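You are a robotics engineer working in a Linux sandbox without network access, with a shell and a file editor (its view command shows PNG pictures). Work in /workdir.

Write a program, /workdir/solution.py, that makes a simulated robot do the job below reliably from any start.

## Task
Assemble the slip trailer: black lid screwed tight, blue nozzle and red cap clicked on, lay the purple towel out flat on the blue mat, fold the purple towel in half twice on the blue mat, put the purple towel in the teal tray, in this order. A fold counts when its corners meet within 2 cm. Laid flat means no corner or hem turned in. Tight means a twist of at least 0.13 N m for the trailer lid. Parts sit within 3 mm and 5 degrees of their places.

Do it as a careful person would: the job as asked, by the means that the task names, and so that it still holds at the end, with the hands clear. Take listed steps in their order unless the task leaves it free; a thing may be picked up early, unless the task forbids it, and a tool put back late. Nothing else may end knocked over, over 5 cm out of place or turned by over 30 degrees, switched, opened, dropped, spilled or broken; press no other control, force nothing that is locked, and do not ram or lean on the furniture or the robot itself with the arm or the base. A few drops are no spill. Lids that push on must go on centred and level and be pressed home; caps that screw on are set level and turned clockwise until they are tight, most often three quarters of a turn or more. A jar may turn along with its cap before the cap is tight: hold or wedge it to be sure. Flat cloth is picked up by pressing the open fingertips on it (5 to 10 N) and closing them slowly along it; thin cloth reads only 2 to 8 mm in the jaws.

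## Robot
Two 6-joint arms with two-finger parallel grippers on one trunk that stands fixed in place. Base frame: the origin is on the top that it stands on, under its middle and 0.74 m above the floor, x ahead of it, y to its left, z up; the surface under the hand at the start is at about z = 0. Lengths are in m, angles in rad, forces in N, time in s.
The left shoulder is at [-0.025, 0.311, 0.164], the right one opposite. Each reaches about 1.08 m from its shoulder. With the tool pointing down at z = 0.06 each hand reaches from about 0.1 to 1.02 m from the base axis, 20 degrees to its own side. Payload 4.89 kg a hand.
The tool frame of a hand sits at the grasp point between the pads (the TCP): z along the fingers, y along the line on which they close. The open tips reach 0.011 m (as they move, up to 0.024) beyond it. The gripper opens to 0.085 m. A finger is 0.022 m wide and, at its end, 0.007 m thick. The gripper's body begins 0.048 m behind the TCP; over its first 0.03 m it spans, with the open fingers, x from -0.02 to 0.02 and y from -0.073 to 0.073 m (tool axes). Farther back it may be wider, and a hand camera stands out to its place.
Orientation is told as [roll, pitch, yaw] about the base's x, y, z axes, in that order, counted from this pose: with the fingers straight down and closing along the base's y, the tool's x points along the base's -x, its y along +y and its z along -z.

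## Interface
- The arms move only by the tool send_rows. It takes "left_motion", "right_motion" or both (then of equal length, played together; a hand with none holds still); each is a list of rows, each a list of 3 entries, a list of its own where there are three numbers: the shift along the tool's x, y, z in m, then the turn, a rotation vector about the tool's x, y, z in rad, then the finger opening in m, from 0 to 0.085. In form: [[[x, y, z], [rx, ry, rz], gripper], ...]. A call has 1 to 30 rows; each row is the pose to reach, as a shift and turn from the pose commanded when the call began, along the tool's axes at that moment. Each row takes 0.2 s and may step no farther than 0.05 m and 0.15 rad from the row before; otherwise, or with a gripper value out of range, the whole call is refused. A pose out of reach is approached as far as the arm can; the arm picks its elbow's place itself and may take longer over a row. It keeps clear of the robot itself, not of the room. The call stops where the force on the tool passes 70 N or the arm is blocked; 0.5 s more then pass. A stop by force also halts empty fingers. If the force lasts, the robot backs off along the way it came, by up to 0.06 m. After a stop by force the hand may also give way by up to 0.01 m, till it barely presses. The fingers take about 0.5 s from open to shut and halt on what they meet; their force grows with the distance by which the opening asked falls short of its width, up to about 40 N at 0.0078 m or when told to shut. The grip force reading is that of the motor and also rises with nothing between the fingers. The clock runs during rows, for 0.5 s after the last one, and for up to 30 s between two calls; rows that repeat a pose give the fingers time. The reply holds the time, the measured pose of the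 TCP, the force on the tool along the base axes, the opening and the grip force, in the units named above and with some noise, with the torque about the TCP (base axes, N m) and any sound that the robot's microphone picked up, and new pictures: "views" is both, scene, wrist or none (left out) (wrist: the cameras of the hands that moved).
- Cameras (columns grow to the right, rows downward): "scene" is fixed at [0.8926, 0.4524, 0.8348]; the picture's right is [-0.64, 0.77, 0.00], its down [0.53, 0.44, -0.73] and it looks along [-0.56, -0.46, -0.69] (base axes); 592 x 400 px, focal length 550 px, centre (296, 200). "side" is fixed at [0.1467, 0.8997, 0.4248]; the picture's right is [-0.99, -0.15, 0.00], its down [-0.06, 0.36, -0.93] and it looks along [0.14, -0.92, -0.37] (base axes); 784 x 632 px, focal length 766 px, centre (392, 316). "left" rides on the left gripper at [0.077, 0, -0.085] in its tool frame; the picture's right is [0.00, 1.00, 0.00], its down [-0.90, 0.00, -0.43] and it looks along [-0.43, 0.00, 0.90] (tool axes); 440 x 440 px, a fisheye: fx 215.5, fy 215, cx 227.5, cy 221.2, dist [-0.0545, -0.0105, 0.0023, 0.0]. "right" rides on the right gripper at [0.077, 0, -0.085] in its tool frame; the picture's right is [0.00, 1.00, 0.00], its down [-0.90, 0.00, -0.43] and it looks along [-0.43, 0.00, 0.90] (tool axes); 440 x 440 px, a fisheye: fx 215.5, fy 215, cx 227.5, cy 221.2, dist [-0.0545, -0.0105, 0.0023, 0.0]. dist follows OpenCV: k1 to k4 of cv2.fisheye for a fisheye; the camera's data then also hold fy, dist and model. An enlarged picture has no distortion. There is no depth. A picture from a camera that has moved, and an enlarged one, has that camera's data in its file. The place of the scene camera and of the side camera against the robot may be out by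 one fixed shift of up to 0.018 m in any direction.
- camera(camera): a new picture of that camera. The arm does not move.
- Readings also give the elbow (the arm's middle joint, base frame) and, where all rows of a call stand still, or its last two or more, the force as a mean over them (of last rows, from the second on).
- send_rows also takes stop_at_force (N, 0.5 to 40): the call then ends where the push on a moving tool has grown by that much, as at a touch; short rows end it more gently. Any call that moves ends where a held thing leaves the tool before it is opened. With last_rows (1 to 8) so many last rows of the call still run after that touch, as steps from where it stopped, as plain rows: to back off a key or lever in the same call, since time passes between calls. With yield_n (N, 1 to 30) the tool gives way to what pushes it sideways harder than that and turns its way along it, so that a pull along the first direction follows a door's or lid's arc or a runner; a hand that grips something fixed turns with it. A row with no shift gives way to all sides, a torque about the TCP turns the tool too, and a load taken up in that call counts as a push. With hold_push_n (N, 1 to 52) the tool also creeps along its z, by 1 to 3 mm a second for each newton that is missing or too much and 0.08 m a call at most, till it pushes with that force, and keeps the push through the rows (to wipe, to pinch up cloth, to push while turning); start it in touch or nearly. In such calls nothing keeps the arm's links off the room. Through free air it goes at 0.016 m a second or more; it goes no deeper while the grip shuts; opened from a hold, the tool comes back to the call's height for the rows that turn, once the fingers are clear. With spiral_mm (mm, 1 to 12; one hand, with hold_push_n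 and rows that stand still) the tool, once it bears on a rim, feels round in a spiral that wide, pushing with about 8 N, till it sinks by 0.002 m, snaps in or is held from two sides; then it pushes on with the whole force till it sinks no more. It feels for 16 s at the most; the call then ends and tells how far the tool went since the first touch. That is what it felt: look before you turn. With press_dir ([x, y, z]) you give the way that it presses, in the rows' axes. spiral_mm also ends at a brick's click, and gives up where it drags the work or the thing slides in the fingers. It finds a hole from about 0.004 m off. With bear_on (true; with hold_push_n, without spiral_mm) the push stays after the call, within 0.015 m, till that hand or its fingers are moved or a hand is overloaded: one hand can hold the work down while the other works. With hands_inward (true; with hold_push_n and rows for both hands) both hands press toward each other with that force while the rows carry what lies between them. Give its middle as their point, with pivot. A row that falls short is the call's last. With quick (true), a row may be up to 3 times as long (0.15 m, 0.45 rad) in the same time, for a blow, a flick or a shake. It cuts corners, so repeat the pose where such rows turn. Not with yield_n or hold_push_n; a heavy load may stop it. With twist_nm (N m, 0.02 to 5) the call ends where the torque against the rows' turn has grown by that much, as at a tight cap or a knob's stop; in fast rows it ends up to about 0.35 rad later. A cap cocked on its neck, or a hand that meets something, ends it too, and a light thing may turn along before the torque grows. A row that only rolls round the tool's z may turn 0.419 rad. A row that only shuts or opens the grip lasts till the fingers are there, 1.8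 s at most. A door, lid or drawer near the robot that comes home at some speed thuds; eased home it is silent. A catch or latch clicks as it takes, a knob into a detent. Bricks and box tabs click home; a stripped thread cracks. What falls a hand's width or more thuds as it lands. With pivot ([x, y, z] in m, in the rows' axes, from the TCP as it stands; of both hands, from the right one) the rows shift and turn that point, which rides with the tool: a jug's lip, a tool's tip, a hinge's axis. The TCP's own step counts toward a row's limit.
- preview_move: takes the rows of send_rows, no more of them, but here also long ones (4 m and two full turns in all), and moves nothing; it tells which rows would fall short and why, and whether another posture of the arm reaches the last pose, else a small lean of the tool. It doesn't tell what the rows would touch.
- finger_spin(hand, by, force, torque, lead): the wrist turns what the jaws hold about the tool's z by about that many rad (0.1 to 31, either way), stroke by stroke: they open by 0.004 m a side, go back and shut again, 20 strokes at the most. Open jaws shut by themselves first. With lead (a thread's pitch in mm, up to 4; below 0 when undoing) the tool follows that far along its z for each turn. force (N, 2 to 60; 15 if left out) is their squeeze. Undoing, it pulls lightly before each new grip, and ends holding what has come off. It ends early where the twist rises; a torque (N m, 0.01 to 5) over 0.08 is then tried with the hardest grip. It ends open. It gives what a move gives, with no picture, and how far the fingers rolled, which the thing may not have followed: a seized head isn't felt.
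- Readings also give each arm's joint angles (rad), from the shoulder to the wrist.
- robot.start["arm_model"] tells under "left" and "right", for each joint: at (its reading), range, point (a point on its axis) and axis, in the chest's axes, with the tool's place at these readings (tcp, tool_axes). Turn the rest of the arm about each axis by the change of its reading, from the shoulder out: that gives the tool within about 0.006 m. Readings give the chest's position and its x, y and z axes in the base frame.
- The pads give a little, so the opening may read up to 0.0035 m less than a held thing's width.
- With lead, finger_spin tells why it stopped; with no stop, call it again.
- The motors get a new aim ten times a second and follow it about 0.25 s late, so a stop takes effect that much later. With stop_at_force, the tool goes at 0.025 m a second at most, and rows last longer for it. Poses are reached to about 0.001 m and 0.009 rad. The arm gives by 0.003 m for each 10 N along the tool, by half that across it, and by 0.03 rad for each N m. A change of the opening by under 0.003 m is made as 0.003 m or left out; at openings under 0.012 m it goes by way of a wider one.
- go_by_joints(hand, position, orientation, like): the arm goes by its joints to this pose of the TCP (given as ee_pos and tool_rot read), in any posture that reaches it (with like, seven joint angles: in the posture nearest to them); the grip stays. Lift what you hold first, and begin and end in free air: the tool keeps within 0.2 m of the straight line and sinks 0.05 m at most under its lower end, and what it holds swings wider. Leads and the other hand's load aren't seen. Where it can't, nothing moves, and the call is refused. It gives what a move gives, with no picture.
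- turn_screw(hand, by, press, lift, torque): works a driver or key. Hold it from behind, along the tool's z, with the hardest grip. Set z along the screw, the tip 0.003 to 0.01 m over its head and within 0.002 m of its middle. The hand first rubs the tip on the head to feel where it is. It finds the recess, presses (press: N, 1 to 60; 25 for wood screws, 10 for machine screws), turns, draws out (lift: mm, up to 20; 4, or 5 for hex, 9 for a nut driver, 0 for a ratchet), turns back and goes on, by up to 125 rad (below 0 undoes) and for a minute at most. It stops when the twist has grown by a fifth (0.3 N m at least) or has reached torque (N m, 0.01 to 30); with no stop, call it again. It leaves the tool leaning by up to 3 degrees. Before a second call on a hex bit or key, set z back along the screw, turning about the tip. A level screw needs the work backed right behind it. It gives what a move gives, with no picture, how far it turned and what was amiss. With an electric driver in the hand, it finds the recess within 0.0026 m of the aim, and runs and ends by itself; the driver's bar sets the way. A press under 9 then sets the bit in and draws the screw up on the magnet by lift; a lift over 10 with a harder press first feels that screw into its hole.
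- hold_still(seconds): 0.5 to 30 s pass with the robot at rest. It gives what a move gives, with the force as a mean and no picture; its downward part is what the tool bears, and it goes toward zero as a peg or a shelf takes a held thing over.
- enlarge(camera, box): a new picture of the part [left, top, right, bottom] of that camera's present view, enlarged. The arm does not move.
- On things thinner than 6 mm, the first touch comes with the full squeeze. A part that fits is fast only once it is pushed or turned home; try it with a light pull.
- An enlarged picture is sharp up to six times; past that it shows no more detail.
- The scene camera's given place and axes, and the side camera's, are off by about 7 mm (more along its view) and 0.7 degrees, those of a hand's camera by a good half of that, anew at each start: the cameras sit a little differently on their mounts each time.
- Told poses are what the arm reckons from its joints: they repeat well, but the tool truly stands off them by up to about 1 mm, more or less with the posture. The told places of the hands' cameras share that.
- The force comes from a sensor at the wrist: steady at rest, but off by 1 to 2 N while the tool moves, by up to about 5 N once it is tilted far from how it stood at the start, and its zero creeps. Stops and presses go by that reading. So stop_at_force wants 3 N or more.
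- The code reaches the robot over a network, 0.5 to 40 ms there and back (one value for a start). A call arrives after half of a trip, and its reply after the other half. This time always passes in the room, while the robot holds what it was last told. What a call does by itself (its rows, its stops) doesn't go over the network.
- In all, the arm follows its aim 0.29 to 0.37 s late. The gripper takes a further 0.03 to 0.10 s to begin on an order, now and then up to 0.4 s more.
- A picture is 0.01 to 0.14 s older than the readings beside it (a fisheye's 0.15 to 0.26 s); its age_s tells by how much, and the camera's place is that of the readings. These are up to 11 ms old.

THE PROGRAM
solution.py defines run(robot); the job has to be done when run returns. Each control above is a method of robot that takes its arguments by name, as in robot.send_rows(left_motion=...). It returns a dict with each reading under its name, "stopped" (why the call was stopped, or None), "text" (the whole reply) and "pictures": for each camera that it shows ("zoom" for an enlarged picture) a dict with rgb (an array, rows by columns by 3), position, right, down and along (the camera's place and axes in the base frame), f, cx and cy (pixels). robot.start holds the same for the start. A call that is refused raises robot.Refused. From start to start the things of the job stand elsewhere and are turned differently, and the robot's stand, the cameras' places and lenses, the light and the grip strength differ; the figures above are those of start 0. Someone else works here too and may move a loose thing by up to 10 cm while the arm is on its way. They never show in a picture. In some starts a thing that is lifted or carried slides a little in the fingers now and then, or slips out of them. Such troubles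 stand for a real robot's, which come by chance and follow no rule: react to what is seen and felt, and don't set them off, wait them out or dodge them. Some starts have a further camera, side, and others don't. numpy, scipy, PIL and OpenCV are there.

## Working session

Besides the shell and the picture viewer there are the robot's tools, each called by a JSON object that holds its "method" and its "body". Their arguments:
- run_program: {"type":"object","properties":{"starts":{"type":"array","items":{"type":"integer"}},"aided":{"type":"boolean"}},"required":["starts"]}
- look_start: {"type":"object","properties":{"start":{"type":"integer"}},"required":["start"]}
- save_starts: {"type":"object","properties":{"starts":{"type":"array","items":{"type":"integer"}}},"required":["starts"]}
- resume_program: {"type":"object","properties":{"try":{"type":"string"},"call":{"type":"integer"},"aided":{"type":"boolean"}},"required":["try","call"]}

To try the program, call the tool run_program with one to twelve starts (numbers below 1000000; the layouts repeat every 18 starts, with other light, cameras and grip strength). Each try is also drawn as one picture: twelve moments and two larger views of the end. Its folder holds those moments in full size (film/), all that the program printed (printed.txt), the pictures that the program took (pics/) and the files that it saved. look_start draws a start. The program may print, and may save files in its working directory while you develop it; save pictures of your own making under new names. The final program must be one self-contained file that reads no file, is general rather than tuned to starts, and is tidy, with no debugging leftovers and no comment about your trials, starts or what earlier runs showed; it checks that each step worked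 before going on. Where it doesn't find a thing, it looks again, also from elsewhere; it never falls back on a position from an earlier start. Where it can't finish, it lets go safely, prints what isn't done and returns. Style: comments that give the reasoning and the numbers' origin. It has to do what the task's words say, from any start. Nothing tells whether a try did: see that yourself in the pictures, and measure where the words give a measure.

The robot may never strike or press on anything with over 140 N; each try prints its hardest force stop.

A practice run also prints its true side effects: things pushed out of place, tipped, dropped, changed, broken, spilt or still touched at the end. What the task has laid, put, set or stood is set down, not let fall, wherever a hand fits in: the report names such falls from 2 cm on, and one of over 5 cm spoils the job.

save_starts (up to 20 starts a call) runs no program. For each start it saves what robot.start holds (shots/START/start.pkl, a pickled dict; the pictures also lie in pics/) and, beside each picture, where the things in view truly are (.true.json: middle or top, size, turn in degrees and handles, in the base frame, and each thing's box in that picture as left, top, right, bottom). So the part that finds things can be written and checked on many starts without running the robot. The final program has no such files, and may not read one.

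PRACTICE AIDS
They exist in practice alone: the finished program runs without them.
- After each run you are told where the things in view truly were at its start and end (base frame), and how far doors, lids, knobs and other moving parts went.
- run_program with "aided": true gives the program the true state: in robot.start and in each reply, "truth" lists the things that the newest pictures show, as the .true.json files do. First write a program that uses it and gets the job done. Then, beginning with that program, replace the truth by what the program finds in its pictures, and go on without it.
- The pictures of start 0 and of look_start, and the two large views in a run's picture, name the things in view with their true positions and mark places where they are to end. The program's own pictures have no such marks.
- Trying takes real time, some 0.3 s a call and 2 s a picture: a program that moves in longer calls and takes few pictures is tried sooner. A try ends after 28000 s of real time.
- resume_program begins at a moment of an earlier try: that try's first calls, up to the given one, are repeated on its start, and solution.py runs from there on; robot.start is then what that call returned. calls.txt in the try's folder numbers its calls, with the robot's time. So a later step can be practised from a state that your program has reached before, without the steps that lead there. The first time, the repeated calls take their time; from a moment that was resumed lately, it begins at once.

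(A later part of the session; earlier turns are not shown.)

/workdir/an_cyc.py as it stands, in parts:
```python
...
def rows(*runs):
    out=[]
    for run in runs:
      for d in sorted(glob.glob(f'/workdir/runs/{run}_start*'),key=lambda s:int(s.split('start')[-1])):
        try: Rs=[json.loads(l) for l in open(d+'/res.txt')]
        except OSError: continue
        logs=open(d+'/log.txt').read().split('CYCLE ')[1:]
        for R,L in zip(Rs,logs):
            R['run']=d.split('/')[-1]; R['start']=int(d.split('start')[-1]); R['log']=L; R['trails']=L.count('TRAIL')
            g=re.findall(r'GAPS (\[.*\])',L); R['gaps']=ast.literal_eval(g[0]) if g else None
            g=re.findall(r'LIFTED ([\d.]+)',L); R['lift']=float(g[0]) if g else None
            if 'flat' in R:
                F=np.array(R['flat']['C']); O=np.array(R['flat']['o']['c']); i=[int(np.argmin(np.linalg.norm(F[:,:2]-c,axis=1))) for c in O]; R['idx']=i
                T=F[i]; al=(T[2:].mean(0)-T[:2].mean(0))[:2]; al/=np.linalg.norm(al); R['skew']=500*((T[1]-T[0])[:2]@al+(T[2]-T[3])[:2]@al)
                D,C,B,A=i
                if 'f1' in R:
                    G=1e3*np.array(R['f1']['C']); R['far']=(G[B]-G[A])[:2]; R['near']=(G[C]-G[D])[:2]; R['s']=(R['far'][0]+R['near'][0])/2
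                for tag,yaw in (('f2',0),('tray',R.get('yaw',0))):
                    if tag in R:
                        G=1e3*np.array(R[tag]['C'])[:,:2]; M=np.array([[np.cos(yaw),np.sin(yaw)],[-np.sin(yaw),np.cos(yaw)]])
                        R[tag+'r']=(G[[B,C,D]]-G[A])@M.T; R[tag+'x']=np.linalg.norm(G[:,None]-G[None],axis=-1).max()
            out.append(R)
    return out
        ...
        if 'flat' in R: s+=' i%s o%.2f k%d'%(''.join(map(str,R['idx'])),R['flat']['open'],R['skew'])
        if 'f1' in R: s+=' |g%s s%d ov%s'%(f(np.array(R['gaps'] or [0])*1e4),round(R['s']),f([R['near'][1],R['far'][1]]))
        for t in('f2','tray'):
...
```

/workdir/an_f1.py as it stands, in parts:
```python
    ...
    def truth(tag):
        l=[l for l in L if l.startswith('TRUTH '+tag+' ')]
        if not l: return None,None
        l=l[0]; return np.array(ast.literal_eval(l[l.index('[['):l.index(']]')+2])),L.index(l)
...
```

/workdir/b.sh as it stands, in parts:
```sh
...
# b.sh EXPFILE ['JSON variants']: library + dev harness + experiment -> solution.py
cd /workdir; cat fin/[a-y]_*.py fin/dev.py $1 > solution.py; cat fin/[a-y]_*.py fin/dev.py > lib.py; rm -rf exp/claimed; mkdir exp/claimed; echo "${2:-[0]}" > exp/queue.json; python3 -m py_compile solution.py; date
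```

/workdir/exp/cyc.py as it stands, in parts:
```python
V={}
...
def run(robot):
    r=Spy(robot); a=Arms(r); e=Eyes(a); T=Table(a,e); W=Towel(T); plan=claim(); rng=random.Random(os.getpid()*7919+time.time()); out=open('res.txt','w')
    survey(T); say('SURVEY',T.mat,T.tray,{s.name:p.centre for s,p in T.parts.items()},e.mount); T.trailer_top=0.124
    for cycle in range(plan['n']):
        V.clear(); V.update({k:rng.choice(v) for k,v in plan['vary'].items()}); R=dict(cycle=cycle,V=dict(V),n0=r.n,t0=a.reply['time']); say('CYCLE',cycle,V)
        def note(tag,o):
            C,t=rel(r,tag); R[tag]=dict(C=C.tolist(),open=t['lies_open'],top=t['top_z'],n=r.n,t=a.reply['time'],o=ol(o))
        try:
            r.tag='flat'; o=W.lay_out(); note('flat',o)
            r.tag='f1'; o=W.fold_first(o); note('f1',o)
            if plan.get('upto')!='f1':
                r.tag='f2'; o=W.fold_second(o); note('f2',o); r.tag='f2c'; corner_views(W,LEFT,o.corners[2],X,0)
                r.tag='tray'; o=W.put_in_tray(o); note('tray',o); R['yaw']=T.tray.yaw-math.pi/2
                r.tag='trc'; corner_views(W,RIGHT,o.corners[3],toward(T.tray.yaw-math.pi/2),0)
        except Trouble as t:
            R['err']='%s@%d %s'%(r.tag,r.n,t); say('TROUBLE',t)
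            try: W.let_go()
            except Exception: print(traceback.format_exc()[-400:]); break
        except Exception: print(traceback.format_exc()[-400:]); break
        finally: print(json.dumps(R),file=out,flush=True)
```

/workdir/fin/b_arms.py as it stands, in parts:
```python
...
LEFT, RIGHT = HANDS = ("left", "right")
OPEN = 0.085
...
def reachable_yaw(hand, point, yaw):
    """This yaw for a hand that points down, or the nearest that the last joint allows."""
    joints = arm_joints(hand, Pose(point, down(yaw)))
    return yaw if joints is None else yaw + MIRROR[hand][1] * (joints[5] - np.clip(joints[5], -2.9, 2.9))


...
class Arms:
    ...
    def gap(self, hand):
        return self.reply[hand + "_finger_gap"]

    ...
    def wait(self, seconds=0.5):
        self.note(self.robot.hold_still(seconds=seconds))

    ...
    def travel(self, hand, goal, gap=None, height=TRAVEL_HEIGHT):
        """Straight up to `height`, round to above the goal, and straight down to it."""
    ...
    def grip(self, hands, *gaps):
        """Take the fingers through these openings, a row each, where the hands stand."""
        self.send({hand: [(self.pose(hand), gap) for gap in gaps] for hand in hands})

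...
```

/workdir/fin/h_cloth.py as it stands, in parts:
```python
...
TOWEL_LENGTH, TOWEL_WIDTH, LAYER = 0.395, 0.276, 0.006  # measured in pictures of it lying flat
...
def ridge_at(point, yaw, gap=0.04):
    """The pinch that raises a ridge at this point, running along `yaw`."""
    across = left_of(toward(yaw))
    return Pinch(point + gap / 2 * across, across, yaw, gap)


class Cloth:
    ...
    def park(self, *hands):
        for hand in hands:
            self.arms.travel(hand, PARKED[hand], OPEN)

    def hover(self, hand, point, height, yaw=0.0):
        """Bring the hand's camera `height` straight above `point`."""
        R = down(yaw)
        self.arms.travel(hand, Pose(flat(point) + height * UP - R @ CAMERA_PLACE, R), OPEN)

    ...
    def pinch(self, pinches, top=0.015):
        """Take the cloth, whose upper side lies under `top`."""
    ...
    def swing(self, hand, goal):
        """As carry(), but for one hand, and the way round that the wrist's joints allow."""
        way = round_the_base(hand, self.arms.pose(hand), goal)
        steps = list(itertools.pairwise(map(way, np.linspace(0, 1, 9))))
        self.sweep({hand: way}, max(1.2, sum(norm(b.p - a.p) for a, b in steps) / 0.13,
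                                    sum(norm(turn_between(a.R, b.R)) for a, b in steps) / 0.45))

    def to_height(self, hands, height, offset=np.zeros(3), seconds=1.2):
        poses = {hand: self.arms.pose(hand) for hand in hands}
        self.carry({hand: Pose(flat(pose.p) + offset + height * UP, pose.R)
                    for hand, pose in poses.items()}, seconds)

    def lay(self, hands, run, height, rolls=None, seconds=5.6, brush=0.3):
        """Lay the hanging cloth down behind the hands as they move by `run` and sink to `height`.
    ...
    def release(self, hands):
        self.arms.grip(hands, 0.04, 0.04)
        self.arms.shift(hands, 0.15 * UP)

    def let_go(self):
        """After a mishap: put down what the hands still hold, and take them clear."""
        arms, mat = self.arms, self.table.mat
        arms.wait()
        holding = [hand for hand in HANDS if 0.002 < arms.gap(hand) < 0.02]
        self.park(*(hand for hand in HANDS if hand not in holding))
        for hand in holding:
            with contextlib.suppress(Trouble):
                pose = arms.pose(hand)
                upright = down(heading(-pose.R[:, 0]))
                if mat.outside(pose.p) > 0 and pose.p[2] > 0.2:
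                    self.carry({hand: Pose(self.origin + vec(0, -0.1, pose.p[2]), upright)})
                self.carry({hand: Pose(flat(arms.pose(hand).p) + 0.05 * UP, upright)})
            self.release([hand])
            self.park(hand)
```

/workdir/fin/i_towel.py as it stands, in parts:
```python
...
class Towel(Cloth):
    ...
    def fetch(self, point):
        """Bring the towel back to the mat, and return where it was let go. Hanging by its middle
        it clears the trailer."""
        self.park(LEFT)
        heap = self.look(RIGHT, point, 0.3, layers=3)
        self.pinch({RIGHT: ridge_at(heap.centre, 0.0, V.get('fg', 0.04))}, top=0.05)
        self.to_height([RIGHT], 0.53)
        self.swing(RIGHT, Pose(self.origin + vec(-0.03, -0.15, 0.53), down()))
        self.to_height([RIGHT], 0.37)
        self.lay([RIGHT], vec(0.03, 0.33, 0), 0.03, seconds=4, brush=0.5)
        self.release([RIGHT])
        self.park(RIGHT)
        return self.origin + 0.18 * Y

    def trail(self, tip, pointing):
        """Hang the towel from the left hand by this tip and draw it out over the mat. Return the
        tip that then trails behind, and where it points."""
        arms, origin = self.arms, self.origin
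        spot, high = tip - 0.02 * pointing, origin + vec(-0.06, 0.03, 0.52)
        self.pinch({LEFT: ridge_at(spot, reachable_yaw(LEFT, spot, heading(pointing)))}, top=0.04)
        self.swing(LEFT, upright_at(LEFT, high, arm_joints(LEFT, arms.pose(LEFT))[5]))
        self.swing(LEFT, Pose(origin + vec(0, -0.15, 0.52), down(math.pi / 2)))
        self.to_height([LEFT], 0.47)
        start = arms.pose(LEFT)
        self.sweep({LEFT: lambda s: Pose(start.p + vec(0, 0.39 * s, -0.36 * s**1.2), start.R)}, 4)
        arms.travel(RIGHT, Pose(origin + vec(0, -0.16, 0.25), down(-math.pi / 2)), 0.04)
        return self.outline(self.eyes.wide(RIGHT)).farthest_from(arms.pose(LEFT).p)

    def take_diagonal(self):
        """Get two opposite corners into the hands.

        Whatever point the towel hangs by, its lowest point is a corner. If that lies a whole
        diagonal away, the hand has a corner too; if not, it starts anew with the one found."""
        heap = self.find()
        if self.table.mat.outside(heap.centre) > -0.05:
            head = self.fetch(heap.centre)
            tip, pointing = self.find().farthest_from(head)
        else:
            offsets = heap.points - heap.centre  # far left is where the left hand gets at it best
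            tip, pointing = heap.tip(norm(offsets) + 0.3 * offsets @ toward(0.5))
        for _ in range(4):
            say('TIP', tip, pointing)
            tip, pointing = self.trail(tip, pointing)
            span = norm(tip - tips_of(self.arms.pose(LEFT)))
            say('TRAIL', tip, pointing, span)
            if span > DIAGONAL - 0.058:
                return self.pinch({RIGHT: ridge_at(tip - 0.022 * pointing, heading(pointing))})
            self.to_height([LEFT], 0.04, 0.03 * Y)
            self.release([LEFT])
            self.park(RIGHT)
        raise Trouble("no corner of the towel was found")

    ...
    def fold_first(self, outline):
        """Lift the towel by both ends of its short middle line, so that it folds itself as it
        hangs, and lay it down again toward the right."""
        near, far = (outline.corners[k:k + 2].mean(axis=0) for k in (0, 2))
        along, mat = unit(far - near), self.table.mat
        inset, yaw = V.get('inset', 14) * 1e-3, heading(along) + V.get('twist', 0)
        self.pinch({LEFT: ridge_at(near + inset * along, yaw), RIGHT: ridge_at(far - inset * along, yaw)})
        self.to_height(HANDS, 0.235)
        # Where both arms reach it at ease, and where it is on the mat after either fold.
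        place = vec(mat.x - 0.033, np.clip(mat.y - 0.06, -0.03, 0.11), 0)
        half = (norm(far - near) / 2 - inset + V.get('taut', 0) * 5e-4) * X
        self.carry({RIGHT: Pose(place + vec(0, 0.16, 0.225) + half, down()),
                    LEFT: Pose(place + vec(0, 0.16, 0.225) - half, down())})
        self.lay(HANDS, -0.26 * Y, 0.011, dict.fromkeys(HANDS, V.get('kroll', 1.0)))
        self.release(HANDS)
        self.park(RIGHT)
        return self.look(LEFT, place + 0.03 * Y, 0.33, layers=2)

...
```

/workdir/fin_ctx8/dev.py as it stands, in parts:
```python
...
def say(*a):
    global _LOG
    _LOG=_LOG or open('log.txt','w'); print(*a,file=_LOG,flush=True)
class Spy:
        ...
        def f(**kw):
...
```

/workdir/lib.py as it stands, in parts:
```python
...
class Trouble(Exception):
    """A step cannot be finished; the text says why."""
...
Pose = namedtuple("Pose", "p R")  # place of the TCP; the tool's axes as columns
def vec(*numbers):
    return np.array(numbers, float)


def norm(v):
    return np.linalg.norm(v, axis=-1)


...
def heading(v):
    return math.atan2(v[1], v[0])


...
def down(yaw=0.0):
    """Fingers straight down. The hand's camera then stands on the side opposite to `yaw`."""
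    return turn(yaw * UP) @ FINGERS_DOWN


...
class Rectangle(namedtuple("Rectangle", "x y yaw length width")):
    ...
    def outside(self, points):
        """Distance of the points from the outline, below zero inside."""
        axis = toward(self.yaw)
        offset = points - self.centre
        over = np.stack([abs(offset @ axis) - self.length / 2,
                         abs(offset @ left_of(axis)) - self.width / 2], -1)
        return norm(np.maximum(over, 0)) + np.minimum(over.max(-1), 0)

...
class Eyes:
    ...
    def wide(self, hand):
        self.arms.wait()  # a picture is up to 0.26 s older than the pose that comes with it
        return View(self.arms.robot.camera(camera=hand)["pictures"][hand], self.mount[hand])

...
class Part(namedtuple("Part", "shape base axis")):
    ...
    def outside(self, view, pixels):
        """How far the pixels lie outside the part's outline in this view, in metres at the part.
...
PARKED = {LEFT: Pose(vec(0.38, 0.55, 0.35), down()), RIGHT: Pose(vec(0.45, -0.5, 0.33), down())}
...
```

```bash
cd /workdir && cp -r fin fin_ctx9 && python3 - <<'E'
import re
p='fin/h_cloth.py'; s=open(p).read()
i=s.index('    def let_go(self):')
s=s[:i]+'''    def let_go(self):
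        """After a mishap: put down what the hands still hold, and take them clear."""
        arms, mat = self.arms, self.table.mat
        arms.wait()
        holding = [hand for hand in HANDS if 0.002 < arms.gap(hand) < 0.02]
        for hand in HANDS:
            if hand not in holding:
                with contextlib.suppress(Trouble):
                    arms.grip([hand], 0.04, 0.04)
                    self.park(hand)
        with contextlib.suppress(Trouble):
            for hand in holding:
                pose = arms.pose(hand)
                if mat.outside(pose.p) > 0 and pose.p[2] > 0.2:
                    self.swing(hand, Pose(self.origin + vec(0, -0.1, pose.p[2]), down()))
        if holding:
            with contextlib.suppress(Trouble):
                self.to_height(holding, 0.06)
            arms.grip(holding, 0.04, 0.04)
        for hand in 2 * HANDS:  # one arm may have to wait till the other is out of its way
            with contextlib.suppress(Trouble):
                self.park(hand)

'''
s=s.replace('''        for hand in hands:
            self.arms.travel(hand, PARKED[hand], OPEN)
''','''        for hand in hands:
            if norm(self.arms.pose(hand).p - PARKED[hand].p) > 0.01:
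                self.arms.travel(hand, PARKED[hand], OPEN)
''')
open(p,'w').write(s)

p='fin/i_towel.py'; s=open(p).read()
s=s.replace('''        self.pinch({LEFT: ridge_at(near + inset * along, yaw), RIGHT: ridge_at(far - inset * along, yaw)})
        self.to_height(HANDS, 0.235)
''','''        fg = V.get('fgap', 40) * 1e-3
        self.pinch({LEFT: ridge_at(near + inset * along + V.get('nl', 0) * 1e-3 * Y, yaw, fg), RIGHT: ridge_at(far - inset * along + V.get('fl', 0) * 1e-3 * Y, yaw, fg)})
        HOOK('pinched')
        self.to_height(HANDS, 0.235)
        HOOK('hung')
''')
s=s.replace('''        self.lay([RIGHT], vec(0.03, 0.33, 0), 0.03, seconds=4, brush=0.5)
        self.release([RIGHT])
        self.park(RIGHT)
        return self.origin + 0.18 * Y
''','''        self.lay([RIGHT], vec(0.03, 0.25, 0), 0.03, seconds=4, brush=0.5)
        self.release([RIGHT])
        self.park(RIGHT)
        return self.origin + 0.1 * Y

    def take_tip(self, hand, tip, pointing, depths, top):
        """Pinch the cloth just short of a tip. If that is curled or narrow and the fingers come up
        with less than a doubled layer (4 mm), they try again farther in."""
        for depth in depths:
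            spot = tip - depth * pointing
            with contextlib.suppress(Trouble):
                self.pinch({hand: ridge_at(spot, reachable_yaw(hand, spot, heading(pointing)))}, top)
                if self.arms.gap(hand) > 0.003:
                    return
            self.release([hand])
            self.hover(hand, tip - 0.03 * pointing, 0.3, reachable_yaw(hand, spot, heading(pointing)))
            outline = self.outline(self.eyes.wide(hand), LAYER)
            tip, pointing = outline.tip(outline.points @ pointing - 0.5 * norm(outline.points - tip))
            say('RETIP', tip, pointing)
        raise Trouble(f"the {hand} hand gets no hold of the towel")
''')
s=s.replace('''        spot, high = tip - 0.02 * pointing, origin + vec(-0.06, 0.03, 0.52)
        self.pinch({LEFT: ridge_at(spot, reachable_yaw(LEFT, spot, heading(pointing)))}, top=0.04)
''','''        high = origin + vec(-0.06, 0.03, 0.52)
        self.take_tip(LEFT, tip, pointing, (0.02, 0.028, 0.04), 0.04)
''')
s=s.replace('''return self.pinch({RIGHT: ridge_at(tip - 0.022 * pointing, heading(pointing))})''','''return self.take_tip(RIGHT, tip, pointing, (0.022, 0.035, 0.05), 0.015)''')
open(p,'w').write(s)

p='fin/dev.py'; s=open(p).read()
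s+='''
HOOK=lambda tag: None
'''
open(p,'w').write(s)

p='exp/cyc.py'; s=open(p).read()
s=s.replace('''        try:
            r.tag='flat';''','''        def hook(tag):
            a.wait(); r.camera(camera='scene'); R[tag]=dict(C=r.truth['purple towel']['own_corners'],p=[a.pose(h).p.tolist() for h in HANDS],g=[a.gap(h) for h in HANDS],n=r.n)
        globals()['HOOK']=hook
        try:
            r.tag='flat';''')
s=s.replace('''            if plan.get('upto')!='f1':
''','''            F=np.array(R['flat']['C']); D,C,B,A=[int(np.argmin(norm(F[:,:2]-c))) for c in R['flat']['o']['c']]; G=1e3*np.array(R['f1']['C'])
            good=max(abs((G[B]-G[A])[1]),abs((G[C]-G[D])[1]))<14 and 2<(G[B]-G[A]+G[C]-G[D])[0]/2<22
            if plan.get('upto')!='f1' and good:
''')
open(p,'w').write(s)

p='an_cyc.py'; s=open(p).read()
s=s.replace('''                if 'f1' in R:
                    G=1e3''','''                if 'hung' in R:
                    H=1e3*np.array(R['hung']['C']); R['hang']=np.array([H[D,2]-H[C,2],H[A,2]-H[B,2]])
                    P=np.array(R['pinched']['p']); R['bias']=1e3*np.array([P[0,1]-T[:2,1].mean(),P[1,1]-T[2:,1].mean()])
                if 'f1' in R:
                    G=1e3''')
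s=s.replace('''        if 'f1' in R: s+=''','''        if 'hang' in R: s+=' b%s h%s'%(f(R['bias']),f(R['hang']))
        if 'f1' in R: s+=''')
open(p,'w').write(s)
E
./b.sh exp/cyc.py '[{"n":3,"vary":{"nl":[0,2,4],"fl":[1,4,7],"fgap":[40,48],"twist":[0.06,0.12],"ctwist":[-0.15,-0.3]}}]'
```

```text
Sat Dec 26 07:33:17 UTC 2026
```

{"method": "run_program", "body": {"starts": [36,37,38,39,40,41,43,44,45,46,47,49], "aided": true}}

```text
start 36: the program ran to its end; ended at 692 s after 351 calls; force stops 0; side effects: none; picture: runs/062_start36/film.png
truly, at the start (base frame, m): slip trailer bottle middle [0.543, -0.162, 0.042], turned 14.0 degrees; trailer lid middle [0.409, -0.198, 0.013], turned -108.0 degrees; trailer nozzle middle [0.233, -0.135, 0.007], turned -75.0 degrees; nozzle cap middle [0.278, -0.233, 0.008], turned 59.0 degrees; purple towel middle [0.3, 0.172, 0.021], its own corners [[0.219, 0.154, 0.003], [0.323, 0.248, 0.004], [0.432, 0.155, 0.003], [0.239, 0.075, 0.003]], 29% lying open; blue mat top [0.42, 0.125, 0.0], turned -90.0 degrees; teal tray top [0.489, -0.382, 0.004], turned -85.0 degrees; teal tray middle [0.489, -0.382, 0.02], turned 5.0 degrees; clay pat middle [0.86, -0.2, 0.134], turned -79.0 degrees; clay pat middle [0.86, -0.275, 0.134], turned -79.0 degrees
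truly, at the end (base frame, m): slip trailer bottle middle [0.543, -0.162, 0.042], turned 14.0 degrees; trailer lid middle [0.409, -0.198, 0.013], turned -108.0 degrees; trailer nozzle middle [0.233, -0.135, 0.007], turned -75.0 degrees; nozzle cap middle [0.278, -0.233, 0.008], turned 59.0 degrees; purple towel middle [0.543, 0.097, 0.008], its own corners [[0.6, 0.342, 0.007], [0.641, -0.035, 0.003], [0.383, -0.095, 0.012], [0.542, 0.111, 0.003]], 52% lying open; blue mat top [0.42, 0.125, 0.0], turned -90.0 degrees; teal tray top [0.489, -0.382, 0.004], turned -85.0 degrees; folded orange t-shirt middle [0.351, 0.55, 0.031], turned -89.0 degrees; folded orange t-shirt middle [0.35, 0.542, 0.01], turned -91.0 degrees; teal tray middle [0.489, -0.382, 0.02], turned 5.0 degrees; orange t-shirt middle [0.655, 0.575, 0.036], its own corners (two of the hem, then the upper outer ends) [[0.585, 0.573, 0.006], [0.646, 0.574, 0.006], [0.685, 0.479, 0.005], [0.598, 0.656, 0.009]], the middle of its top edge [0.74, 0.577, 0.007], 19% lying open; shirt basket middle [0.65, 0.57, 0.03], turned -90.0 degrees
truly, parts that move: clay scale tare button slides from 0 (shut) to 2 (open) mm: -0 at the start, -0 to -0 on the way, -0 at the end; tile press die tray slides from 0 (shut) to 115 (open) mm: 0 at the start, 0 to 0 on the way, 0 at the end
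VARIANT last {'n': 3, 'vary': {'nl': [0, 2, 4], 'fl': [1, 4, 7], 'fgap': [40, 48], 'twist': [0.06, 0.12], 'ctwist': [-0.15, -0.3]}}

start 37: the program ran to its end; ended at 686 s after 330 calls; force stops 0; side effects: none; picture: runs/062_start37/film.png
truly, at the start (base frame, m): slip trailer bottle middle [0.511, -0.189, 0.042], turned -31.0 degrees; trailer lid middle [0.213, -0.176, 0.013], turned -91.0 degrees; trailer nozzle middle [0.337, -0.223, 0.007], turned -31.0 degrees; nozzle cap middle [0.248, -0.225, 0.008], turned 94.0 degrees; purple towel middle [0.25, 0.172, 0.021], its own corners [[0.169, 0.154, 0.003], [0.273, 0.248, 0.004], [0.382, 0.155, 0.003], [0.189, 0.074, 0.003]], 29% lying open; blue mat top [0.37, 0.125, 0.0], turned -90.0 degrees; teal tray top [0.42, -0.414, 0.004], turned -75.0 degrees; teal tray middle [0.42, -0.414, 0.02], turned 15.0 degrees
truly, at the end (base frame, m): slip trailer bottle middle [0.511, -0.189, 0.042], turned -31.0 degrees; trailer lid middle [0.213, -0.176, 0.013], turned -91.0 degrees; trailer nozzle middle [0.337, -0.223, 0.007], turned -31.0 degrees; nozzle cap middle [0.248, -0.225, 0.008], turned 94.0 degrees; purple towel middle [0.5, 0.093, 0.013], its own corners [[0.467, 0.103, 0.003], [0.342, -0.077, 0.018], [0.558, -0.051, 0.011], [0.56, 0.328, 0.011]], 41% lying open; blue mat top [0.37, 0.125, 0.0], turned -90.0 degrees; teal tray top [0.42, -0.414, 0.004], turned -75.0 degrees; folded orange t-shirt middle [0.301, 0.55, 0.031], turned -89.0 degrees; teal tray middle [0.42, -0.414, 0.02], turned 15.0 degrees; folded orange t-shirt middle [0.3, 0.542, 0.01], turned -91.0 degrees; orange t-shirt middle [0.605, 0.575, 0.036], its own corners (two of the hem, then the upper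 outer ends) [[0.535, 0.573, 0.006], [0.597, 0.574, 0.006], [0.635, 0.479, 0.005], [0.548, 0.655, 0.009]], the middle of its top edge [0.69, 0.577, 0.007], 19% lying open; shirt basket middle [0.6, 0.57, 0.03], turned -90.0 degrees; round sponge middle [0.82, -0.46, 0.134]; clay pat middle [0.81, -0.35, 0.134], turned -81.0 degrees
truly, parts that move: clay scale tare button slides from 0 (shut) to 2 (open) mm: -0 at the start, -0 to -0 on the way, -0 at the end; tile press die tray slides from 0 (shut) to 115 (open) mm: 0 at the start, 0 to 0 on the way, 0 at the end
VARIANT last {'n': 3, 'vary': {'nl': [0, 2, 4], 'fl': [1, 4, 7], 'fgap': [40, 48], 'twist': [0.06, 0.12], 'ctwist': [-0.15, -0.3]}}

start 38: the program ran to its end; ended at 650 s after 338 calls; force stops 0; side effects: none; picture: runs/062_start38/film.png
truly, at the start (base frame, m): slip trailer bottle middle [0.579, -0.176, 0.042], turned -90.0 degrees; trailer lid middle [0.358, -0.207, 0.013], turned -66.0 degrees; trailer nozzle middle [0.222, -0.264, 0.007], turned 170.0 degrees; nozzle cap middle [0.487, -0.168, 0.008], turned 136.0 degrees; purple towel middle [0.3, 0.172, 0.021], its own corners [[0.219, 0.154, 0.003], [0.323, 0.248, 0.004], [0.432, 0.155, 0.003], [0.239, 0.075, 0.003]], 29% lying open; blue mat top [0.42, 0.125, 0.0], turned -90.0 degrees; teal tray top [0.451, -0.405, 0.004], turned -76.0 degrees; teal tray middle [0.451, -0.405, 0.02], turned 14.0 degrees; round sponge middle [0.87, -0.46, 0.134]; clay pat middle [0.86, -0.35, 0.134], turned -81.0 degrees
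truly, at the end (base frame, m): slip trailer bottle middle [0.579, -0.176, 0.042], turned -90.0 degrees; trailer lid middle [0.358, -0.207, 0.013], turned -66.0 degrees; trailer nozzle middle [0.222, -0.264, 0.007], turned 170.0 degrees; nozzle cap middle [0.487, -0.168, 0.008], turned 136.0 degrees; purple towel middle [0.497, 0.137, 0.004], its own corners [[0.369, -0.07, 0.003], [0.372, 0.328, 0.007], [0.627, 0.275, 0.003], [0.64, -0.034, 0.01]], 91% lying open; blue mat top [0.42, 0.125, 0.0], turned -90.0 degrees; teal tray top [0.451, -0.405, 0.004], turned -76.0 degrees; folded orange t-shirt middle [0.351, 0.55, 0.031], turned -89.0 degrees; teal tray middle [0.451, -0.405, 0.02], turned 14.0 degrees; folded orange t-shirt middle [0.35, 0.542, 0.01], turned -91.0 degrees; orange t-shirt middle [0.655, 0.575, 0.036], its own corners (two of the hem, then the upper outer ends) [[0.585, 0.573, 0.006], [0.646, 0.574, 0.006], [0.685, 0.479, 0.005], [0.598, 0.656, 0.009]], the middle of its top edge [0.74, 0.577, 0.007], 19% lying open; shirt basket middle [0.65, 0.57, 0.03], turned -90.0 degrees
truly, parts that move: clay scale tare button slides from 0 (shut) to 2 (open) mm: -0 at the start, -0 to -0 on the way, -0 at the end; tile press die tray slides from 0 (shut) to 115 (open) mm: 0 at the start, 0 to 0 on the way, 0 at the end
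VARIANT {'n': 3, 'vary': {'nl': [0, 2, 4], 'fl': [1, 4, 7], 'fgap': [40, 48], 'twist': [0.06, 0.12], 'ctwist': [-0.15, -0.3]}}

start 39: the program ran to its end; ended at 1063 s after 543 calls; force stops 0; side effects: none; picture: runs/062_start39/film.png
truly, at the start (base frame, m): slip trailer bottle middle [0.501, -0.186, 0.042], turned -41.0 degrees; trailer lid middle [0.402, -0.205, 0.013], turned 78.0 degrees; trailer nozzle middle [0.348, -0.168, 0.007], turned 51.0 degrees; nozzle cap middle [0.301, -0.201, 0.008], turned -13.0 degrees; purple towel middle [0.3, 0.172, 0.021], its own corners [[0.219, 0.154, 0.003], [0.323, 0.248, 0.004], [0.432, 0.155, 0.003], [0.239, 0.074, 0.003]], 29% lying open; blue mat top [0.42, 0.125, 0.0], turned -90.0 degrees; teal tray top [0.417, -0.397, 0.004], turned -77.0 degrees; teal tray middle [0.417, -0.397, 0.02], turned 13.0 degrees; round sponge middle [0.87, -0.46, 0.134]
truly, at the end (base frame, m): slip trailer bottle middle [0.501, -0.186, 0.042], turned -41.0 degrees; trailer lid middle [0.402, -0.205, 0.013], turned 78.0 degrees; trailer nozzle middle [0.348, -0.168, 0.007], turned 51.0 degrees; nozzle cap middle [0.301, -0.201, 0.008], turned -13.0 degrees; purple towel middle [0.392, -0.411, 0.016], its own corners [[0.497, -0.444, 0.012], [0.497, -0.436, 0.007], [0.5, -0.434, 0.024], [0.506, -0.451, 0.019]], 29% lying open; blue mat top [0.42, 0.125, 0.0], turned -90.0 degrees; teal tray top [0.417, -0.397, 0.004], turned -77.0 degrees; round sponge middle [0.87, -0.46, 0.134]; teal tray middle [0.417, -0.397, 0.02], turned 13.0 degrees; clay pat middle [0.86, -0.35, 0.134], turned -81.0 degrees; clay pat middle [0.86, -0.275, 0.134], turned -79.0 degrees; folded orange t-shirt middle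 [0.351, 0.55, 0.031], turned -89.0 degrees; folded orange t-shirt middle [0.35, 0.542, 0.01], turned -91.0 degrees; clay pat middle [0.86, -0.2, 0.134], turned -79.0 degrees; tile press die tray middle [0.97, -0.662, 0.141], slid to 0.0 (shut 0.0, open 0.115); orange t-shirt middle [0.655, 0.575, 0.036], its own corners (two of the hem, then the upper outer ends) [[0.585, 0.573, 0.006], [0.647, 0.574, 0.006], [0.685, 0.479, 0.005], [0.598, 0.655, 0.009]], the middle of its top edge [0.74, 0.577, 0.007], 19% lying open
truly, parts that move: clay scale tare button slides from 0 (shut) to 2 (open) mm: -0 at the start, -0 to -0 on the way, -0 at the end; tile press die tray slides from 0 (shut) to 115 (open) mm: 0 at the start, 0 to 0 on the way, 0 at the end
VARIANT last {'n': 3, 'vary': {'nl': [0, 2, 4], 'fl': [1, 4, 7], 'fgap': [40, 48], 'twist': [0.06, 0.12], 'ctwist': [-0.15, -0.3]}}

start 40: the program ran to its end; ended at 737 s after 342 calls; force stops 0; side effects: none; picture: runs/062_start40/film.png
truly, at the start (base frame, m): slip trailer bottle middle [0.427, -0.225, 0.042], turned -122.0 degrees; trailer lid middle [0.155, -0.22, 0.013], turned -88.0 degrees; trailer nozzle middle [0.309, -0.231, 0.007], turned -28.0 degrees; nozzle cap middle [0.501, -0.227, 0.008], turned 64.0 degrees; purple towel middle [0.25, 0.122, 0.021], its own corners [[0.169, 0.104, 0.003], [0.273, 0.198, 0.004], [0.382, 0.105, 0.003], [0.189, 0.024, 0.003]], 29% lying open; blue mat top [0.37, 0.075, 0.0], turned -90.0 degrees; teal tray top [0.361, -0.448, 0.004], turned -101.0 degrees; round sponge middle [0.82, -0.51, 0.134]; clay pat middle [0.81, -0.4, 0.134], turned -81.0 degrees; teal tray middle [0.361, -0.448, 0.02], turned -11.0 degrees; clay pat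 middle [0.81, -0.325, 0.134], turned -79.0 degrees
truly, at the end (base frame, m): slip trailer bottle middle [0.427, -0.225, 0.042], turned -122.0 degrees; trailer lid middle [0.155, -0.22, 0.013], turned -88.0 degrees; trailer nozzle middle [0.309, -0.231, 0.007], turned -28.0 degrees; nozzle cap middle [0.501, -0.227, 0.008], turned 64.0 degrees; purple towel middle [0.374, 0.155, 0.014], its own corners [[0.427, 0.263, 0.003], [0.305, 0.0, 0.003], [0.427, 0.071, 0.008], [0.405, 0.35, 0.003]], 38% lying open; blue mat top [0.37, 0.075, 0.0], turned -90.0 degrees; teal tray top [0.361, -0.448, 0.004], turned -101.0 degrees; folded orange t-shirt middle [0.301, 0.5, 0.031], turned -89.0 degrees; teal tray middle [0.361, -0.448, 0.02], turned -11.0 degrees; folded orange t-shirt middle [0.3, 0.492, 0.01], turned -91.0 degrees; orange t-shirt middle [0.605, 0.525, 0.036], its own corners (two of the hem, then the upper outer ends) [[0.535, 0.523, 0.006], [0.597, 0.524, 0.006], [0.635, 0.429, 0.005], [0.548, 0.605, 0.009]], the middle of its top edge [0.69, 0.527, 0.007], 19% lying open; shirt basket middle [0.6, 0.52, 0.03], turned -90.0 degrees; round sponge middle [0.82, -0.51, 0.134]; clay pat middle [0.81, -0.4, 0.134], turned -81.0 degrees; clay pat middle [0.81, -0.325, 0.134], turned -79.0 degrees
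truly, parts that move: clay scale tare button slides from 0 (shut) to 2 (open) mm: -0 at the start, -0 to -0 on the way, -0 at the end; tile press die tray slides from 0 (shut) to 115 (open) mm: 0 at the start, 0 to 0 on the way, 0 at the end
VARIANT last {'n': 3, 'vary': {'nl': [0, 2, 4], 'fl': [1, 4, 7], 'fgap': [40, 48], 'twist': [0.06, 0.12], 'ctwist': [-0.15, -0.3]}}

start 41: the program ran to its end; ended at 958 s after 509 calls; force stops 0; side effects: none; picture: runs/062_start41/film.png
truly, at the start (base frame, m): slip trailer bottle middle [0.235, -0.223, 0.042], turned 10.0 degrees; trailer lid middle [0.553, -0.229, 0.013], turned -9.0 degrees; trailer nozzle middle [0.389, -0.249, 0.007], turned -22.0 degrees; nozzle cap middle [0.485, -0.272, 0.008], turned 161.0 degrees; purple towel middle [0.25, 0.122, 0.021], its own corners [[0.169, 0.104, 0.003], [0.273, 0.198, 0.004], [0.382, 0.105, 0.003], [0.189, 0.025, 0.003]], 29% lying open; blue mat top [0.37, 0.075, 0.0], turned -90.0 degrees; teal tray top [0.339, -0.437, 0.004], turned -84.0 degrees; teal tray middle [0.339, -0.437, 0.02], turned 6.0 degrees; round sponge middle [0.82, -0.51, 0.134]; clay pat middle [0.81, -0.4, 0.134], turned -81.0 degrees; clay pat middle [0.81, -0.25, 0.134], turned -79.0 degrees
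truly, at the end (base frame, m): slip trailer bottle middle [0.235, -0.223, 0.042], turned 10.0 degrees; trailer lid middle [0.553, -0.229, 0.013], turned -9.0 degrees; trailer nozzle middle [0.389, -0.249, 0.007], turned -22.0 degrees; nozzle cap middle [0.485, -0.272, 0.008], turned 161.0 degrees; purple towel middle [0.319, -0.448, 0.017], its own corners [[0.423, -0.482, 0.038], [0.427, -0.494, 0.022], [0.421, -0.478, 0.019], [0.407, -0.462, 0.019]], 27% lying open; blue mat top [0.37, 0.075, 0.0], turned -90.0 degrees; teal tray top [0.339, -0.437, 0.004], turned -84.0 degrees; teal tray middle [0.339, -0.437, 0.02], turned 6.0 degrees; round sponge middle [0.82, -0.51, 0.134]; clay pat middle [0.81, -0.4, 0.134], turned -81.0 degrees; folded orange t-shirt middle [0.301, 0.5, 0.031], turned -89.0 degrees; clay pat middle [0.81, -0.325, 0.134], turned -79.0 degrees; folded orange t-shirt middle [0.3, 0.492, 0.01], turned -91.0 degrees; orange t-shirt middle [0.605, 0.525, 0.036], its own corners (two of the hem, then the upper outer ends) [[0.535, 0.523, 0.006], [0.596, 0.524, 0.006], [0.635, 0.429, 0.005], [0.548, 0.606, 0.009]], the middle of its top edge [0.69, 0.527, 0.007], 19% lying open; shirt basket middle [0.6, 0.52, 0.03], turned -90.0 degrees; tile press die tray middle [0.92, -0.712, 0.141], slid to 0.0 (shut 0.0, open 0.115)
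truly, parts that move: clay scale tare button slides from 0 (shut) to 2 (open) mm: -0 at the start, -0 to -0 on the way, -0 at the end; tile press die tray slides from 0 (shut) to 115 (open) mm: 0 at the start, 0 to 0 on the way, 0 at the end
VARIANT last {'n': 3, 'vary': {'nl': [0, 2, 4], 'fl': [1, 4, 7], 'fgap': [40, 48], 'twist': [0.06, 0.12], 'ctwist': [-0.15, -0.3]}}

start 43: the program ran to its end; ended at 789 s after 424 calls; force stops 0; side effects: none; picture: runs/062_start43/film.png
truly, at the start (base frame, m): slip trailer bottle middle [0.562, -0.212, 0.042], turned -61.0 degrees; trailer lid middle [0.438, -0.245, 0.013], turned -55.0 degrees; trailer nozzle middle [0.335, -0.245, 0.007], turned -90.0 degrees; nozzle cap middle [0.179, -0.233, 0.008], turned -171.0 degrees; purple towel middle [0.3, 0.122, 0.021], its own corners [[0.219, 0.104, 0.003], [0.323, 0.198, 0.004], [0.432, 0.105, 0.003], [0.239, 0.024, 0.003]], 29% lying open; blue mat top [0.42, 0.075, 0.0], turned -90.0 degrees; teal tray top [0.364, -0.431, 0.004], turned -101.0 degrees; teal tray middle [0.364, -0.431, 0.02], turned -11.0 degrees
truly, at the end (base frame, m): slip trailer bottle middle [0.562, -0.212, 0.042], turned -61.0 degrees; trailer lid middle [0.438, -0.245, 0.013], turned -55.0 degrees; trailer nozzle middle [0.335, -0.245, 0.007], turned -90.0 degrees; nozzle cap middle [0.179, -0.233, 0.008], turned -171.0 degrees; purple towel middle [0.335, -0.438, 0.015], its own corners [[0.422, -0.501, 0.027], [0.419, -0.52, 0.018], [0.423, -0.511, 0.012], [0.424, -0.503, 0.007]], 28% lying open; blue mat top [0.42, 0.075, 0.0], turned -90.0 degrees; teal tray top [0.364, -0.431, 0.004], turned -101.0 degrees; teal tray middle [0.364, -0.431, 0.02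], turned -11.0 degrees; folded orange t-shirt middle [0.351, 0.5, 0.031], turned -89.0 degrees; folded orange t-shirt middle [0.35, 0.492, 0.01], turned -91.0 degrees; round sponge middle [0.87, -0.51, 0.134]; clay pat middle [0.86, -0.4, 0.134], turned -81.0 degrees; orange t-shirt middle [0.655, 0.525, 0.036], its own corners (two of the hem, then the upper outer ends) [[0.585, 0.523, 0.006], [0.647, 0.524, 0.006], [0.685, 0.429, 0.005], [0.598, 0.605, 0.009]], the middle of its top edge [0.74, 0.527, 0.007], 19% lying open; clay pat middle [0.86, -0.325, 0.134], turned -79.0 degrees; shirt basket middle [0.65, 0.52, 0.03], turned -90.0 degrees
truly, parts that move: clay scale tare button slides from 0 (shut) to 2 (open) mm: -0 at the start, -0 to -0 on the way, -0 at the end
VARIANT last {'n': 3, 'vary': {'nl': [0, 2, 4], 'fl': [1, 4, 7], 'fgap': [40, 48], 'twist': [0.06, 0.12], 'ctwist': [-0.15, -0.3]}}

start 44: the program ran to its end; ended at 411 s after 182 calls; force stops 0; side effects: club towel is still touched; picture: runs/062_start44/film.png
truly, at the start (base frame, m): slip trailer bottle middle [0.584, -0.116, 0.042], turned 92.0 degrees; trailer lid middle [0.16, -0.069, 0.013], turned 109.0 degrees; trailer nozzle middle [0.245, -0.153, 0.007], turned -60.0 degrees; nozzle cap middle [0.453, -0.114, 0.008], turned -153.0 degrees; purple towel middle [0.3, 0.222, 0.021], its own corners [[0.219, 0.204, 0.003], [0.323, 0.298, 0.004], [0.432, 0.205, 0.003], [0.239, 0.124, 0.003]], 29% lying open; blue mat top [0.42, 0.175, 0.0], turned -90.0 degrees; teal tray top [0.527, -0.344, 0.004], turned -116.0 degrees; teal tray middle [0.527, -0.344, 0.02], turned -26.0 degrees; round sponge middle [0.87, -0.41, 0.134]; clay pat middle [0.86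, -0.3, 0.134], turned -81.0 degrees; clay pat middle [0.86, -0.15, 0.134], turned -79.0 degrees; clay pat middle [0.86, -0.225, 0.134], turned -79.0 degrees; tile press die tray middle [0.97, -0.612, 0.141], slid to 0.0 (shut 0.0, open 0.115); word stamp middle [0.84, -0.81, 0.149], turned -175.0 degrees
truly, at the end (base frame, m): slip trailer bottle middle [0.584, -0.116, 0.042], turned 92.0 degrees; trailer lid middle [0.16, -0.069, 0.013], turned 109.0 degrees; trailer nozzle middle [0.245, -0.153, 0.007], turned -60.0 degrees; nozzle cap middle [0.453, -0.114, 0.008], turned -153.0 degrees; purple towel middle [0.39, 0.531, 0.128], its own corners [[0.514, 0.424, 0.003], [0.389, 0.608, 0.102], [0.4, 0.557, 0.341], [0.463, 0.51, 0.017]], 20% lying open; blue mat top [0.42, 0.175, 0.0], turned -90.0 degrees; teal tray top [0.527, -0.344, 0.004], turned -116.0 degrees; folded orange t-shirt middle [0.351, 0.6, 0.031], turned -89.0 degrees; folded orange t-shirt middle [0.35, 0.592, 0.01], turned -91.0 degrees; teal tray middle [0.527, -0.344, 0.02], turned -26.0 degrees; orange t-shirt middle [0.655, 0.625, 0.036], its own corners (two of the hem, then the upper outer ends) [[0.585, 0.623, 0.006], [0.647, 0.624, 0.006], [0.685, 0.529, 0.005], [0.598, 0.705, 0.009]], the middle of its top edge [0.74, 0.627, 0.007], 19% lying open; shirt basket middle [0.65, 0.62, 0.03], turned -90.0 degrees
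truly, parts that move: tile press die tray slides from 0 (shut) to 115 (open) mm: 0 at the start, 0 to 0 on the way, 0 at the end; clay scale tare button slides from 0 (shut) to 2 (open) mm: -0 at the start, -0 to -0 on the way, -0 at the end
VARIANT last {'n': 3, 'vary': {'nl': [0, 2, 4], 'fl': [1, 4, 7], 'fgap': [40, 48], 'twist': [0.06, 0.12], 'ctwist': [-0.15, -0.3]}}

start 45: the program ran to its end; ended at 876 s after 443 calls; force stops 0; side effects: none; picture: runs/062_start45/film.png
truly, at the start (base frame, m): slip trailer bottle middle [0.577, -0.177, 0.042], turned -120.0 degrees; trailer lid middle [0.484, -0.202, 0.013], turned 88.0 degrees; trailer nozzle middle [0.269, -0.23, 0.007], turned -109.0 degrees; nozzle cap middle [0.358, -0.189, 0.008], turned 177.0 degrees; purple towel middle [0.3, 0.172, 0.021], its own corners [[0.219, 0.154, 0.003], [0.323, 0.248, 0.004], [0.432, 0.155, 0.003], [0.239, 0.074, 0.003]], 29% lying open; blue mat top [0.42, 0.125, 0.0], turned -90.0 degrees; teal tray top [0.41, -0.389, 0.004], turned -88.0 degrees; teal tray middle [0.41, -0.389, 0.02], turned 2.0 degrees; round sponge middle [0.87, -0.46, 0.134]; clay pat middle [0.86, -0.35, 0.134], turned -81.0 degrees; word stamp middle [0.84, -0.86, 0.149], turned -175.0 degrees
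truly, at the end (base frame, m): slip trailer bottle middle [0.577, -0.177, 0.042], turned -120.0 degrees; trailer lid middle [0.484, -0.202, 0.013], turned 88.0 degrees; trailer nozzle middle [0.269, -0.23, 0.007], turned -109.0 degrees; nozzle cap middle [0.358, -0.189, 0.008], turned 177.0 degrees; purple towel middle [0.386, 0.052, 0.006], its own corners [[0.252, 0.142, 0.003], [0.242, 0.141, 0.009], [0.517, 0.16, 0.003], [0.527, 0.123, 0.003]], 52% lying open; blue mat top [0.42, 0.125, 0.0], turned -90.0 degrees; teal tray top [0.41, -0.389, 0.004], turned -88.0 degrees; teal tray middle [0.41, -0.389, 0.02], turned 2.0 degrees
truly, parts that move: clay scale tare button slides from 0 (shut) to 2 (open) mm: -0 at the start, -0 to -0 on the way, -0 at the end; tile press die tray slides from 0 (shut) to 115 (open) mm: 0 at the start, 0 to 0 on the way, 0 at the end
VARIANT last {'n': 3, 'vary': {'nl': [0, 2, 4], 'fl': [1, 4, 7], 'fgap': [40, 48], 'twist': [0.06, 0.12], 'ctwist': [-0.15, -0.3]}}

start 46: the program ran to its end; ended at 1036 s after 526 calls; force stops 0; side effects: none; picture: runs/062_start46/film.png
truly, at the start (base frame, m): slip trailer bottle middle [0.557, -0.267, 0.042], turned -80.0 degrees; trailer lid middle [0.434, -0.293, 0.013], turned -106.0 degrees; trailer nozzle middle [0.37, -0.292, 0.007], turned -89.0 degrees; nozzle cap middle [0.268, -0.334, 0.008], turned -165.0 degrees; purple towel middle [0.25, 0.072, 0.021], its own corners [[0.169, 0.054, 0.003], [0.273, 0.148, 0.004], [0.382, 0.055, 0.003], [0.189, -0.026, 0.003]], 29% lying open; blue mat top [0.37, 0.025, 0.0], turned -90.0 degrees; teal tray top [0.316, -0.5, 0.004], turned -97.0 degrees; round sponge middle [0.82, -0.56, 0.134]; clay pat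 middle [0.81, -0.45, 0.134], turned -81.0 degrees; clay pat middle [0.81, -0.375, 0.134], turned -79.0 degrees; teal tray middle [0.316, -0.5, 0.02], turned -7.0 degrees; clay pat middle [0.81, -0.3, 0.134], turned -79.0 degrees
truly, at the end (base frame, m): slip trailer bottle middle [0.557, -0.267, 0.042], turned -80.0 degrees; trailer lid middle [0.434, -0.293, 0.013], turned -106.0 degrees; trailer nozzle middle [0.37, -0.292, 0.007], turned -89.0 degrees; nozzle cap middle [0.268, -0.334, 0.008], turned -165.0 degrees; purple towel middle [0.289, -0.514, 0.016], its own corners [[0.376, -0.58, 0.009], [0.381, -0.566, 0.007], [0.385, -0.572, 0.023], [0.382, -0.588, 0.013]], 28% lying open; blue mat top [0.37, 0.025, 0.0], turned -90.0 degrees; teal tray top [0.316, -0.5, 0.004], turned -97.0 degrees; teal tray middle [0.316, -0.5, 0.02], turned -7.0 degrees; folded orange t-shirt middle [0.301, 0.45, 0.031], turned -89.0 degrees; round sponge middle [0.82, -0.56, 0.134]; folded orange t-shirt middle [0.3, 0.442, 0.01], turned -91.0 degrees; clay pat middle [0.81, -0.45, 0.134], turned -81.0 degrees; orange t-shirt middle [0.605, 0.475, 0.036], its own corners (two of the hem, then the upper outer ends) [[0.535, 0.473, 0.006], [0.597, 0.474, 0.006], [0.635, 0.379, 0.005], [0.548, 0.555, 0.009]], the middle of its top edge [0.69, 0.477, 0.007], 19% lying open; shirt basket middle [0.6, 0.47, 0.03], turned -90.0 degrees; clay pat middle [0.81, -0.375, 0.134], turned -79.0 degrees
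truly, parts that move: clay scale tare button slides from 0 (shut) to 2 (open) mm: -0 at the start, -0 to -0 on the way, -0 at the end
VARIANT last {'n': 3, 'vary': {'nl': [0, 2, 4], 'fl': [1, 4, 7], 'fgap': [40, 48], 'twist': [0.06, 0.12], 'ctwist': [-0.15, -0.3]}}

start 47: the program ran to its end; ended at 1004 s after 543 calls; force stops 0; side effects: none; picture: runs/062_start47/film.png
truly, at the start (base frame, m): slip trailer bottle middle [0.305, -0.176, 0.042], turned -87.0 degrees; trailer lid middle [0.515, -0.187, 0.013], turned -126.0 degrees; trailer nozzle middle [0.213, -0.283, 0.007], turned -98.0 degrees; nozzle cap middle [0.462, -0.167, 0.008], turned 176.0 degrees; purple towel middle [0.3, 0.172, 0.021], its own corners [[0.219, 0.154, 0.003], [0.323, 0.248, 0.004], [0.432, 0.155, 0.003], [0.239, 0.074, 0.003]], 29% lying open; blue mat top [0.42, 0.125, 0.0], turned -90.0 degrees; teal tray top [0.499, -0.397, 0.004], turned -87.0 degrees; teal tray middle [0.499, -0.397, 0.02], turned 3.0 degrees; clay pat middle [0.86, -0.2, 0.134], turned -79.0 degrees
truly, at the end (base frame, m): slip trailer bottle middle [0.305, -0.176, 0.042], turned -87.0 degrees; trailer lid middle [0.515, -0.187, 0.013], turned -126.0 degrees; trailer nozzle middle [0.213, -0.283, 0.007], turned -98.0 degrees; nozzle cap middle [0.462, -0.167, 0.008], turned 176.0 degrees; purple towel middle [0.475, -0.409, 0.015], its own corners [[0.58, -0.448, 0.026], [0.577, -0.469, 0.018], [0.579, -0.458, 0.012], [0.579, -0.45, 0.007]], 28% lying open; blue mat top [0.42, 0.125, 0.0], turned -90.0 degrees; teal tray top [0.499, -0.397, 0.004], turned -87.0 degrees; round sponge middle [0.87, -0.46, 0.134]; clay pat middle [0.86, -0.35, 0.134], turned -81.0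 degrees; teal tray middle [0.499, -0.397, 0.02], turned 3.0 degrees; clay pat middle [0.86, -0.275, 0.134], turned -79.0 degrees; folded orange t-shirt middle [0.351, 0.55, 0.031], turned -89.0 degrees; tile press die tray middle [0.97, -0.662, 0.141], slid to 0.0 (shut 0.0, open 0.115); folded orange t-shirt middle [0.35, 0.542, 0.01], turned -91.0 degrees; clay pat middle [0.86, -0.2, 0.134], turned -79.0 degrees; word stamp middle [0.84, -0.86, 0.149], turned -175.0 degrees
truly, parts that move: clay scale tare button slides from 0 (shut) to 2 (open) mm: -0 at the start, -0 to -0 on the way, -0 at the end; tile press die tray slides from 0 (shut) to 115 (open) mm: 0 at the start, 0 to 0 on the way, 0 at the end
VARIANT last {'n': 3, 'vary': {'nl': [0, 2, 4], 'fl': [1, 4, 7], 'fgap': [40, 48], 'twist': [0.06, 0.12], 'ctwist': [-0.15, -0.3]}}

start 49: the program ran to its end; ended at 623 s after 330 calls; force stops 1, the hardest at 70 N; side effects: none; picture: runs/062_start49/film.png
truly, at the start (base frame, m): slip trailer bottle middle [0.547, -0.265, 0.042], turned -45.0 degrees; trailer lid middle [0.442, -0.273, 0.013], turned -2.0 degrees; trailer nozzle middle [0.277, -0.293, 0.007], turned -9.0 degrees; nozzle cap middle [0.166, -0.289, 0.008], turned -148.0 degrees; purple towel middle [0.25, 0.072, 0.021], its own corners [[0.169, 0.054, 0.003], [0.273, 0.148, 0.004], [0.382, 0.055, 0.003], [0.189, -0.025, 0.003]], 29% lying open; blue mat top [0.37, 0.025, 0.0], turned -90.0 degrees; teal tray top [0.312, -0.505, 0.004], turned -89.0 degrees; clay pat middle [0.81, -0.3, 0.134], turned -79.0 degrees; clay pat middle [0.81, -0.375, 0.134], turned -79.0 degrees; clay pat middle [0.81, -0.45, 0.134], turned -81.0 degrees; clay scale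 tare button middle [0.945, -0.324, 0.139], slid to -0.0 (shut 0.0, open 0.002); round sponge middle [0.82, -0.56, 0.134]; clay scale middle [1.0, -0.41, 0.129], turned 180.0 degrees
truly, at the end (base frame, m): slip trailer bottle middle [0.547, -0.265, 0.042], turned -45.0 degrees; trailer lid middle [0.442, -0.273, 0.013], turned -2.0 degrees; trailer nozzle middle [0.277, -0.293, 0.007], turned -9.0 degrees; nozzle cap middle [0.166, -0.289, 0.008], turned -148.0 degrees; purple towel middle [0.339, -0.048, 0.006], its own corners [[0.203, 0.039, 0.003], [0.203, 0.052, 0.008], [0.48, 0.052, 0.003], [0.48, 0.016, 0.003]], 51% lying open; blue mat top [0.37, 0.025, 0.0], turned -90.0 degrees; teal tray top [0.312, -0.505, 0.004], turned -89.0 degrees; teal tray middle [0.312, -0.505, 0.02], turned 1.0 degrees; clay pat middle [0.81, -0.45, 0.134], turned -81.0 degrees; round sponge middle [0.82, -0.56, 0.134]; clay pat middle [0.81, -0.375, 0.134], turned -79.0 degrees
truly, parts that move: clay scale tare button slides from 0 (shut) to 2 (open) mm: -0 at the start, -0 to -0 on the way, -0 at the end; tile press die tray slides from 0 (shut) to 115 (open) mm: 0 at the start, 0 to 0 on the way, 0 at the end
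VARIANT last {'n': 3, 'vary': {'nl': [0, 2, 4], 'fl': [1, 4, 7], 'fgap': [40, 48], 'twist': [0.06, 0.12], 'ctwist': [-0.15, -0.3]}}
```

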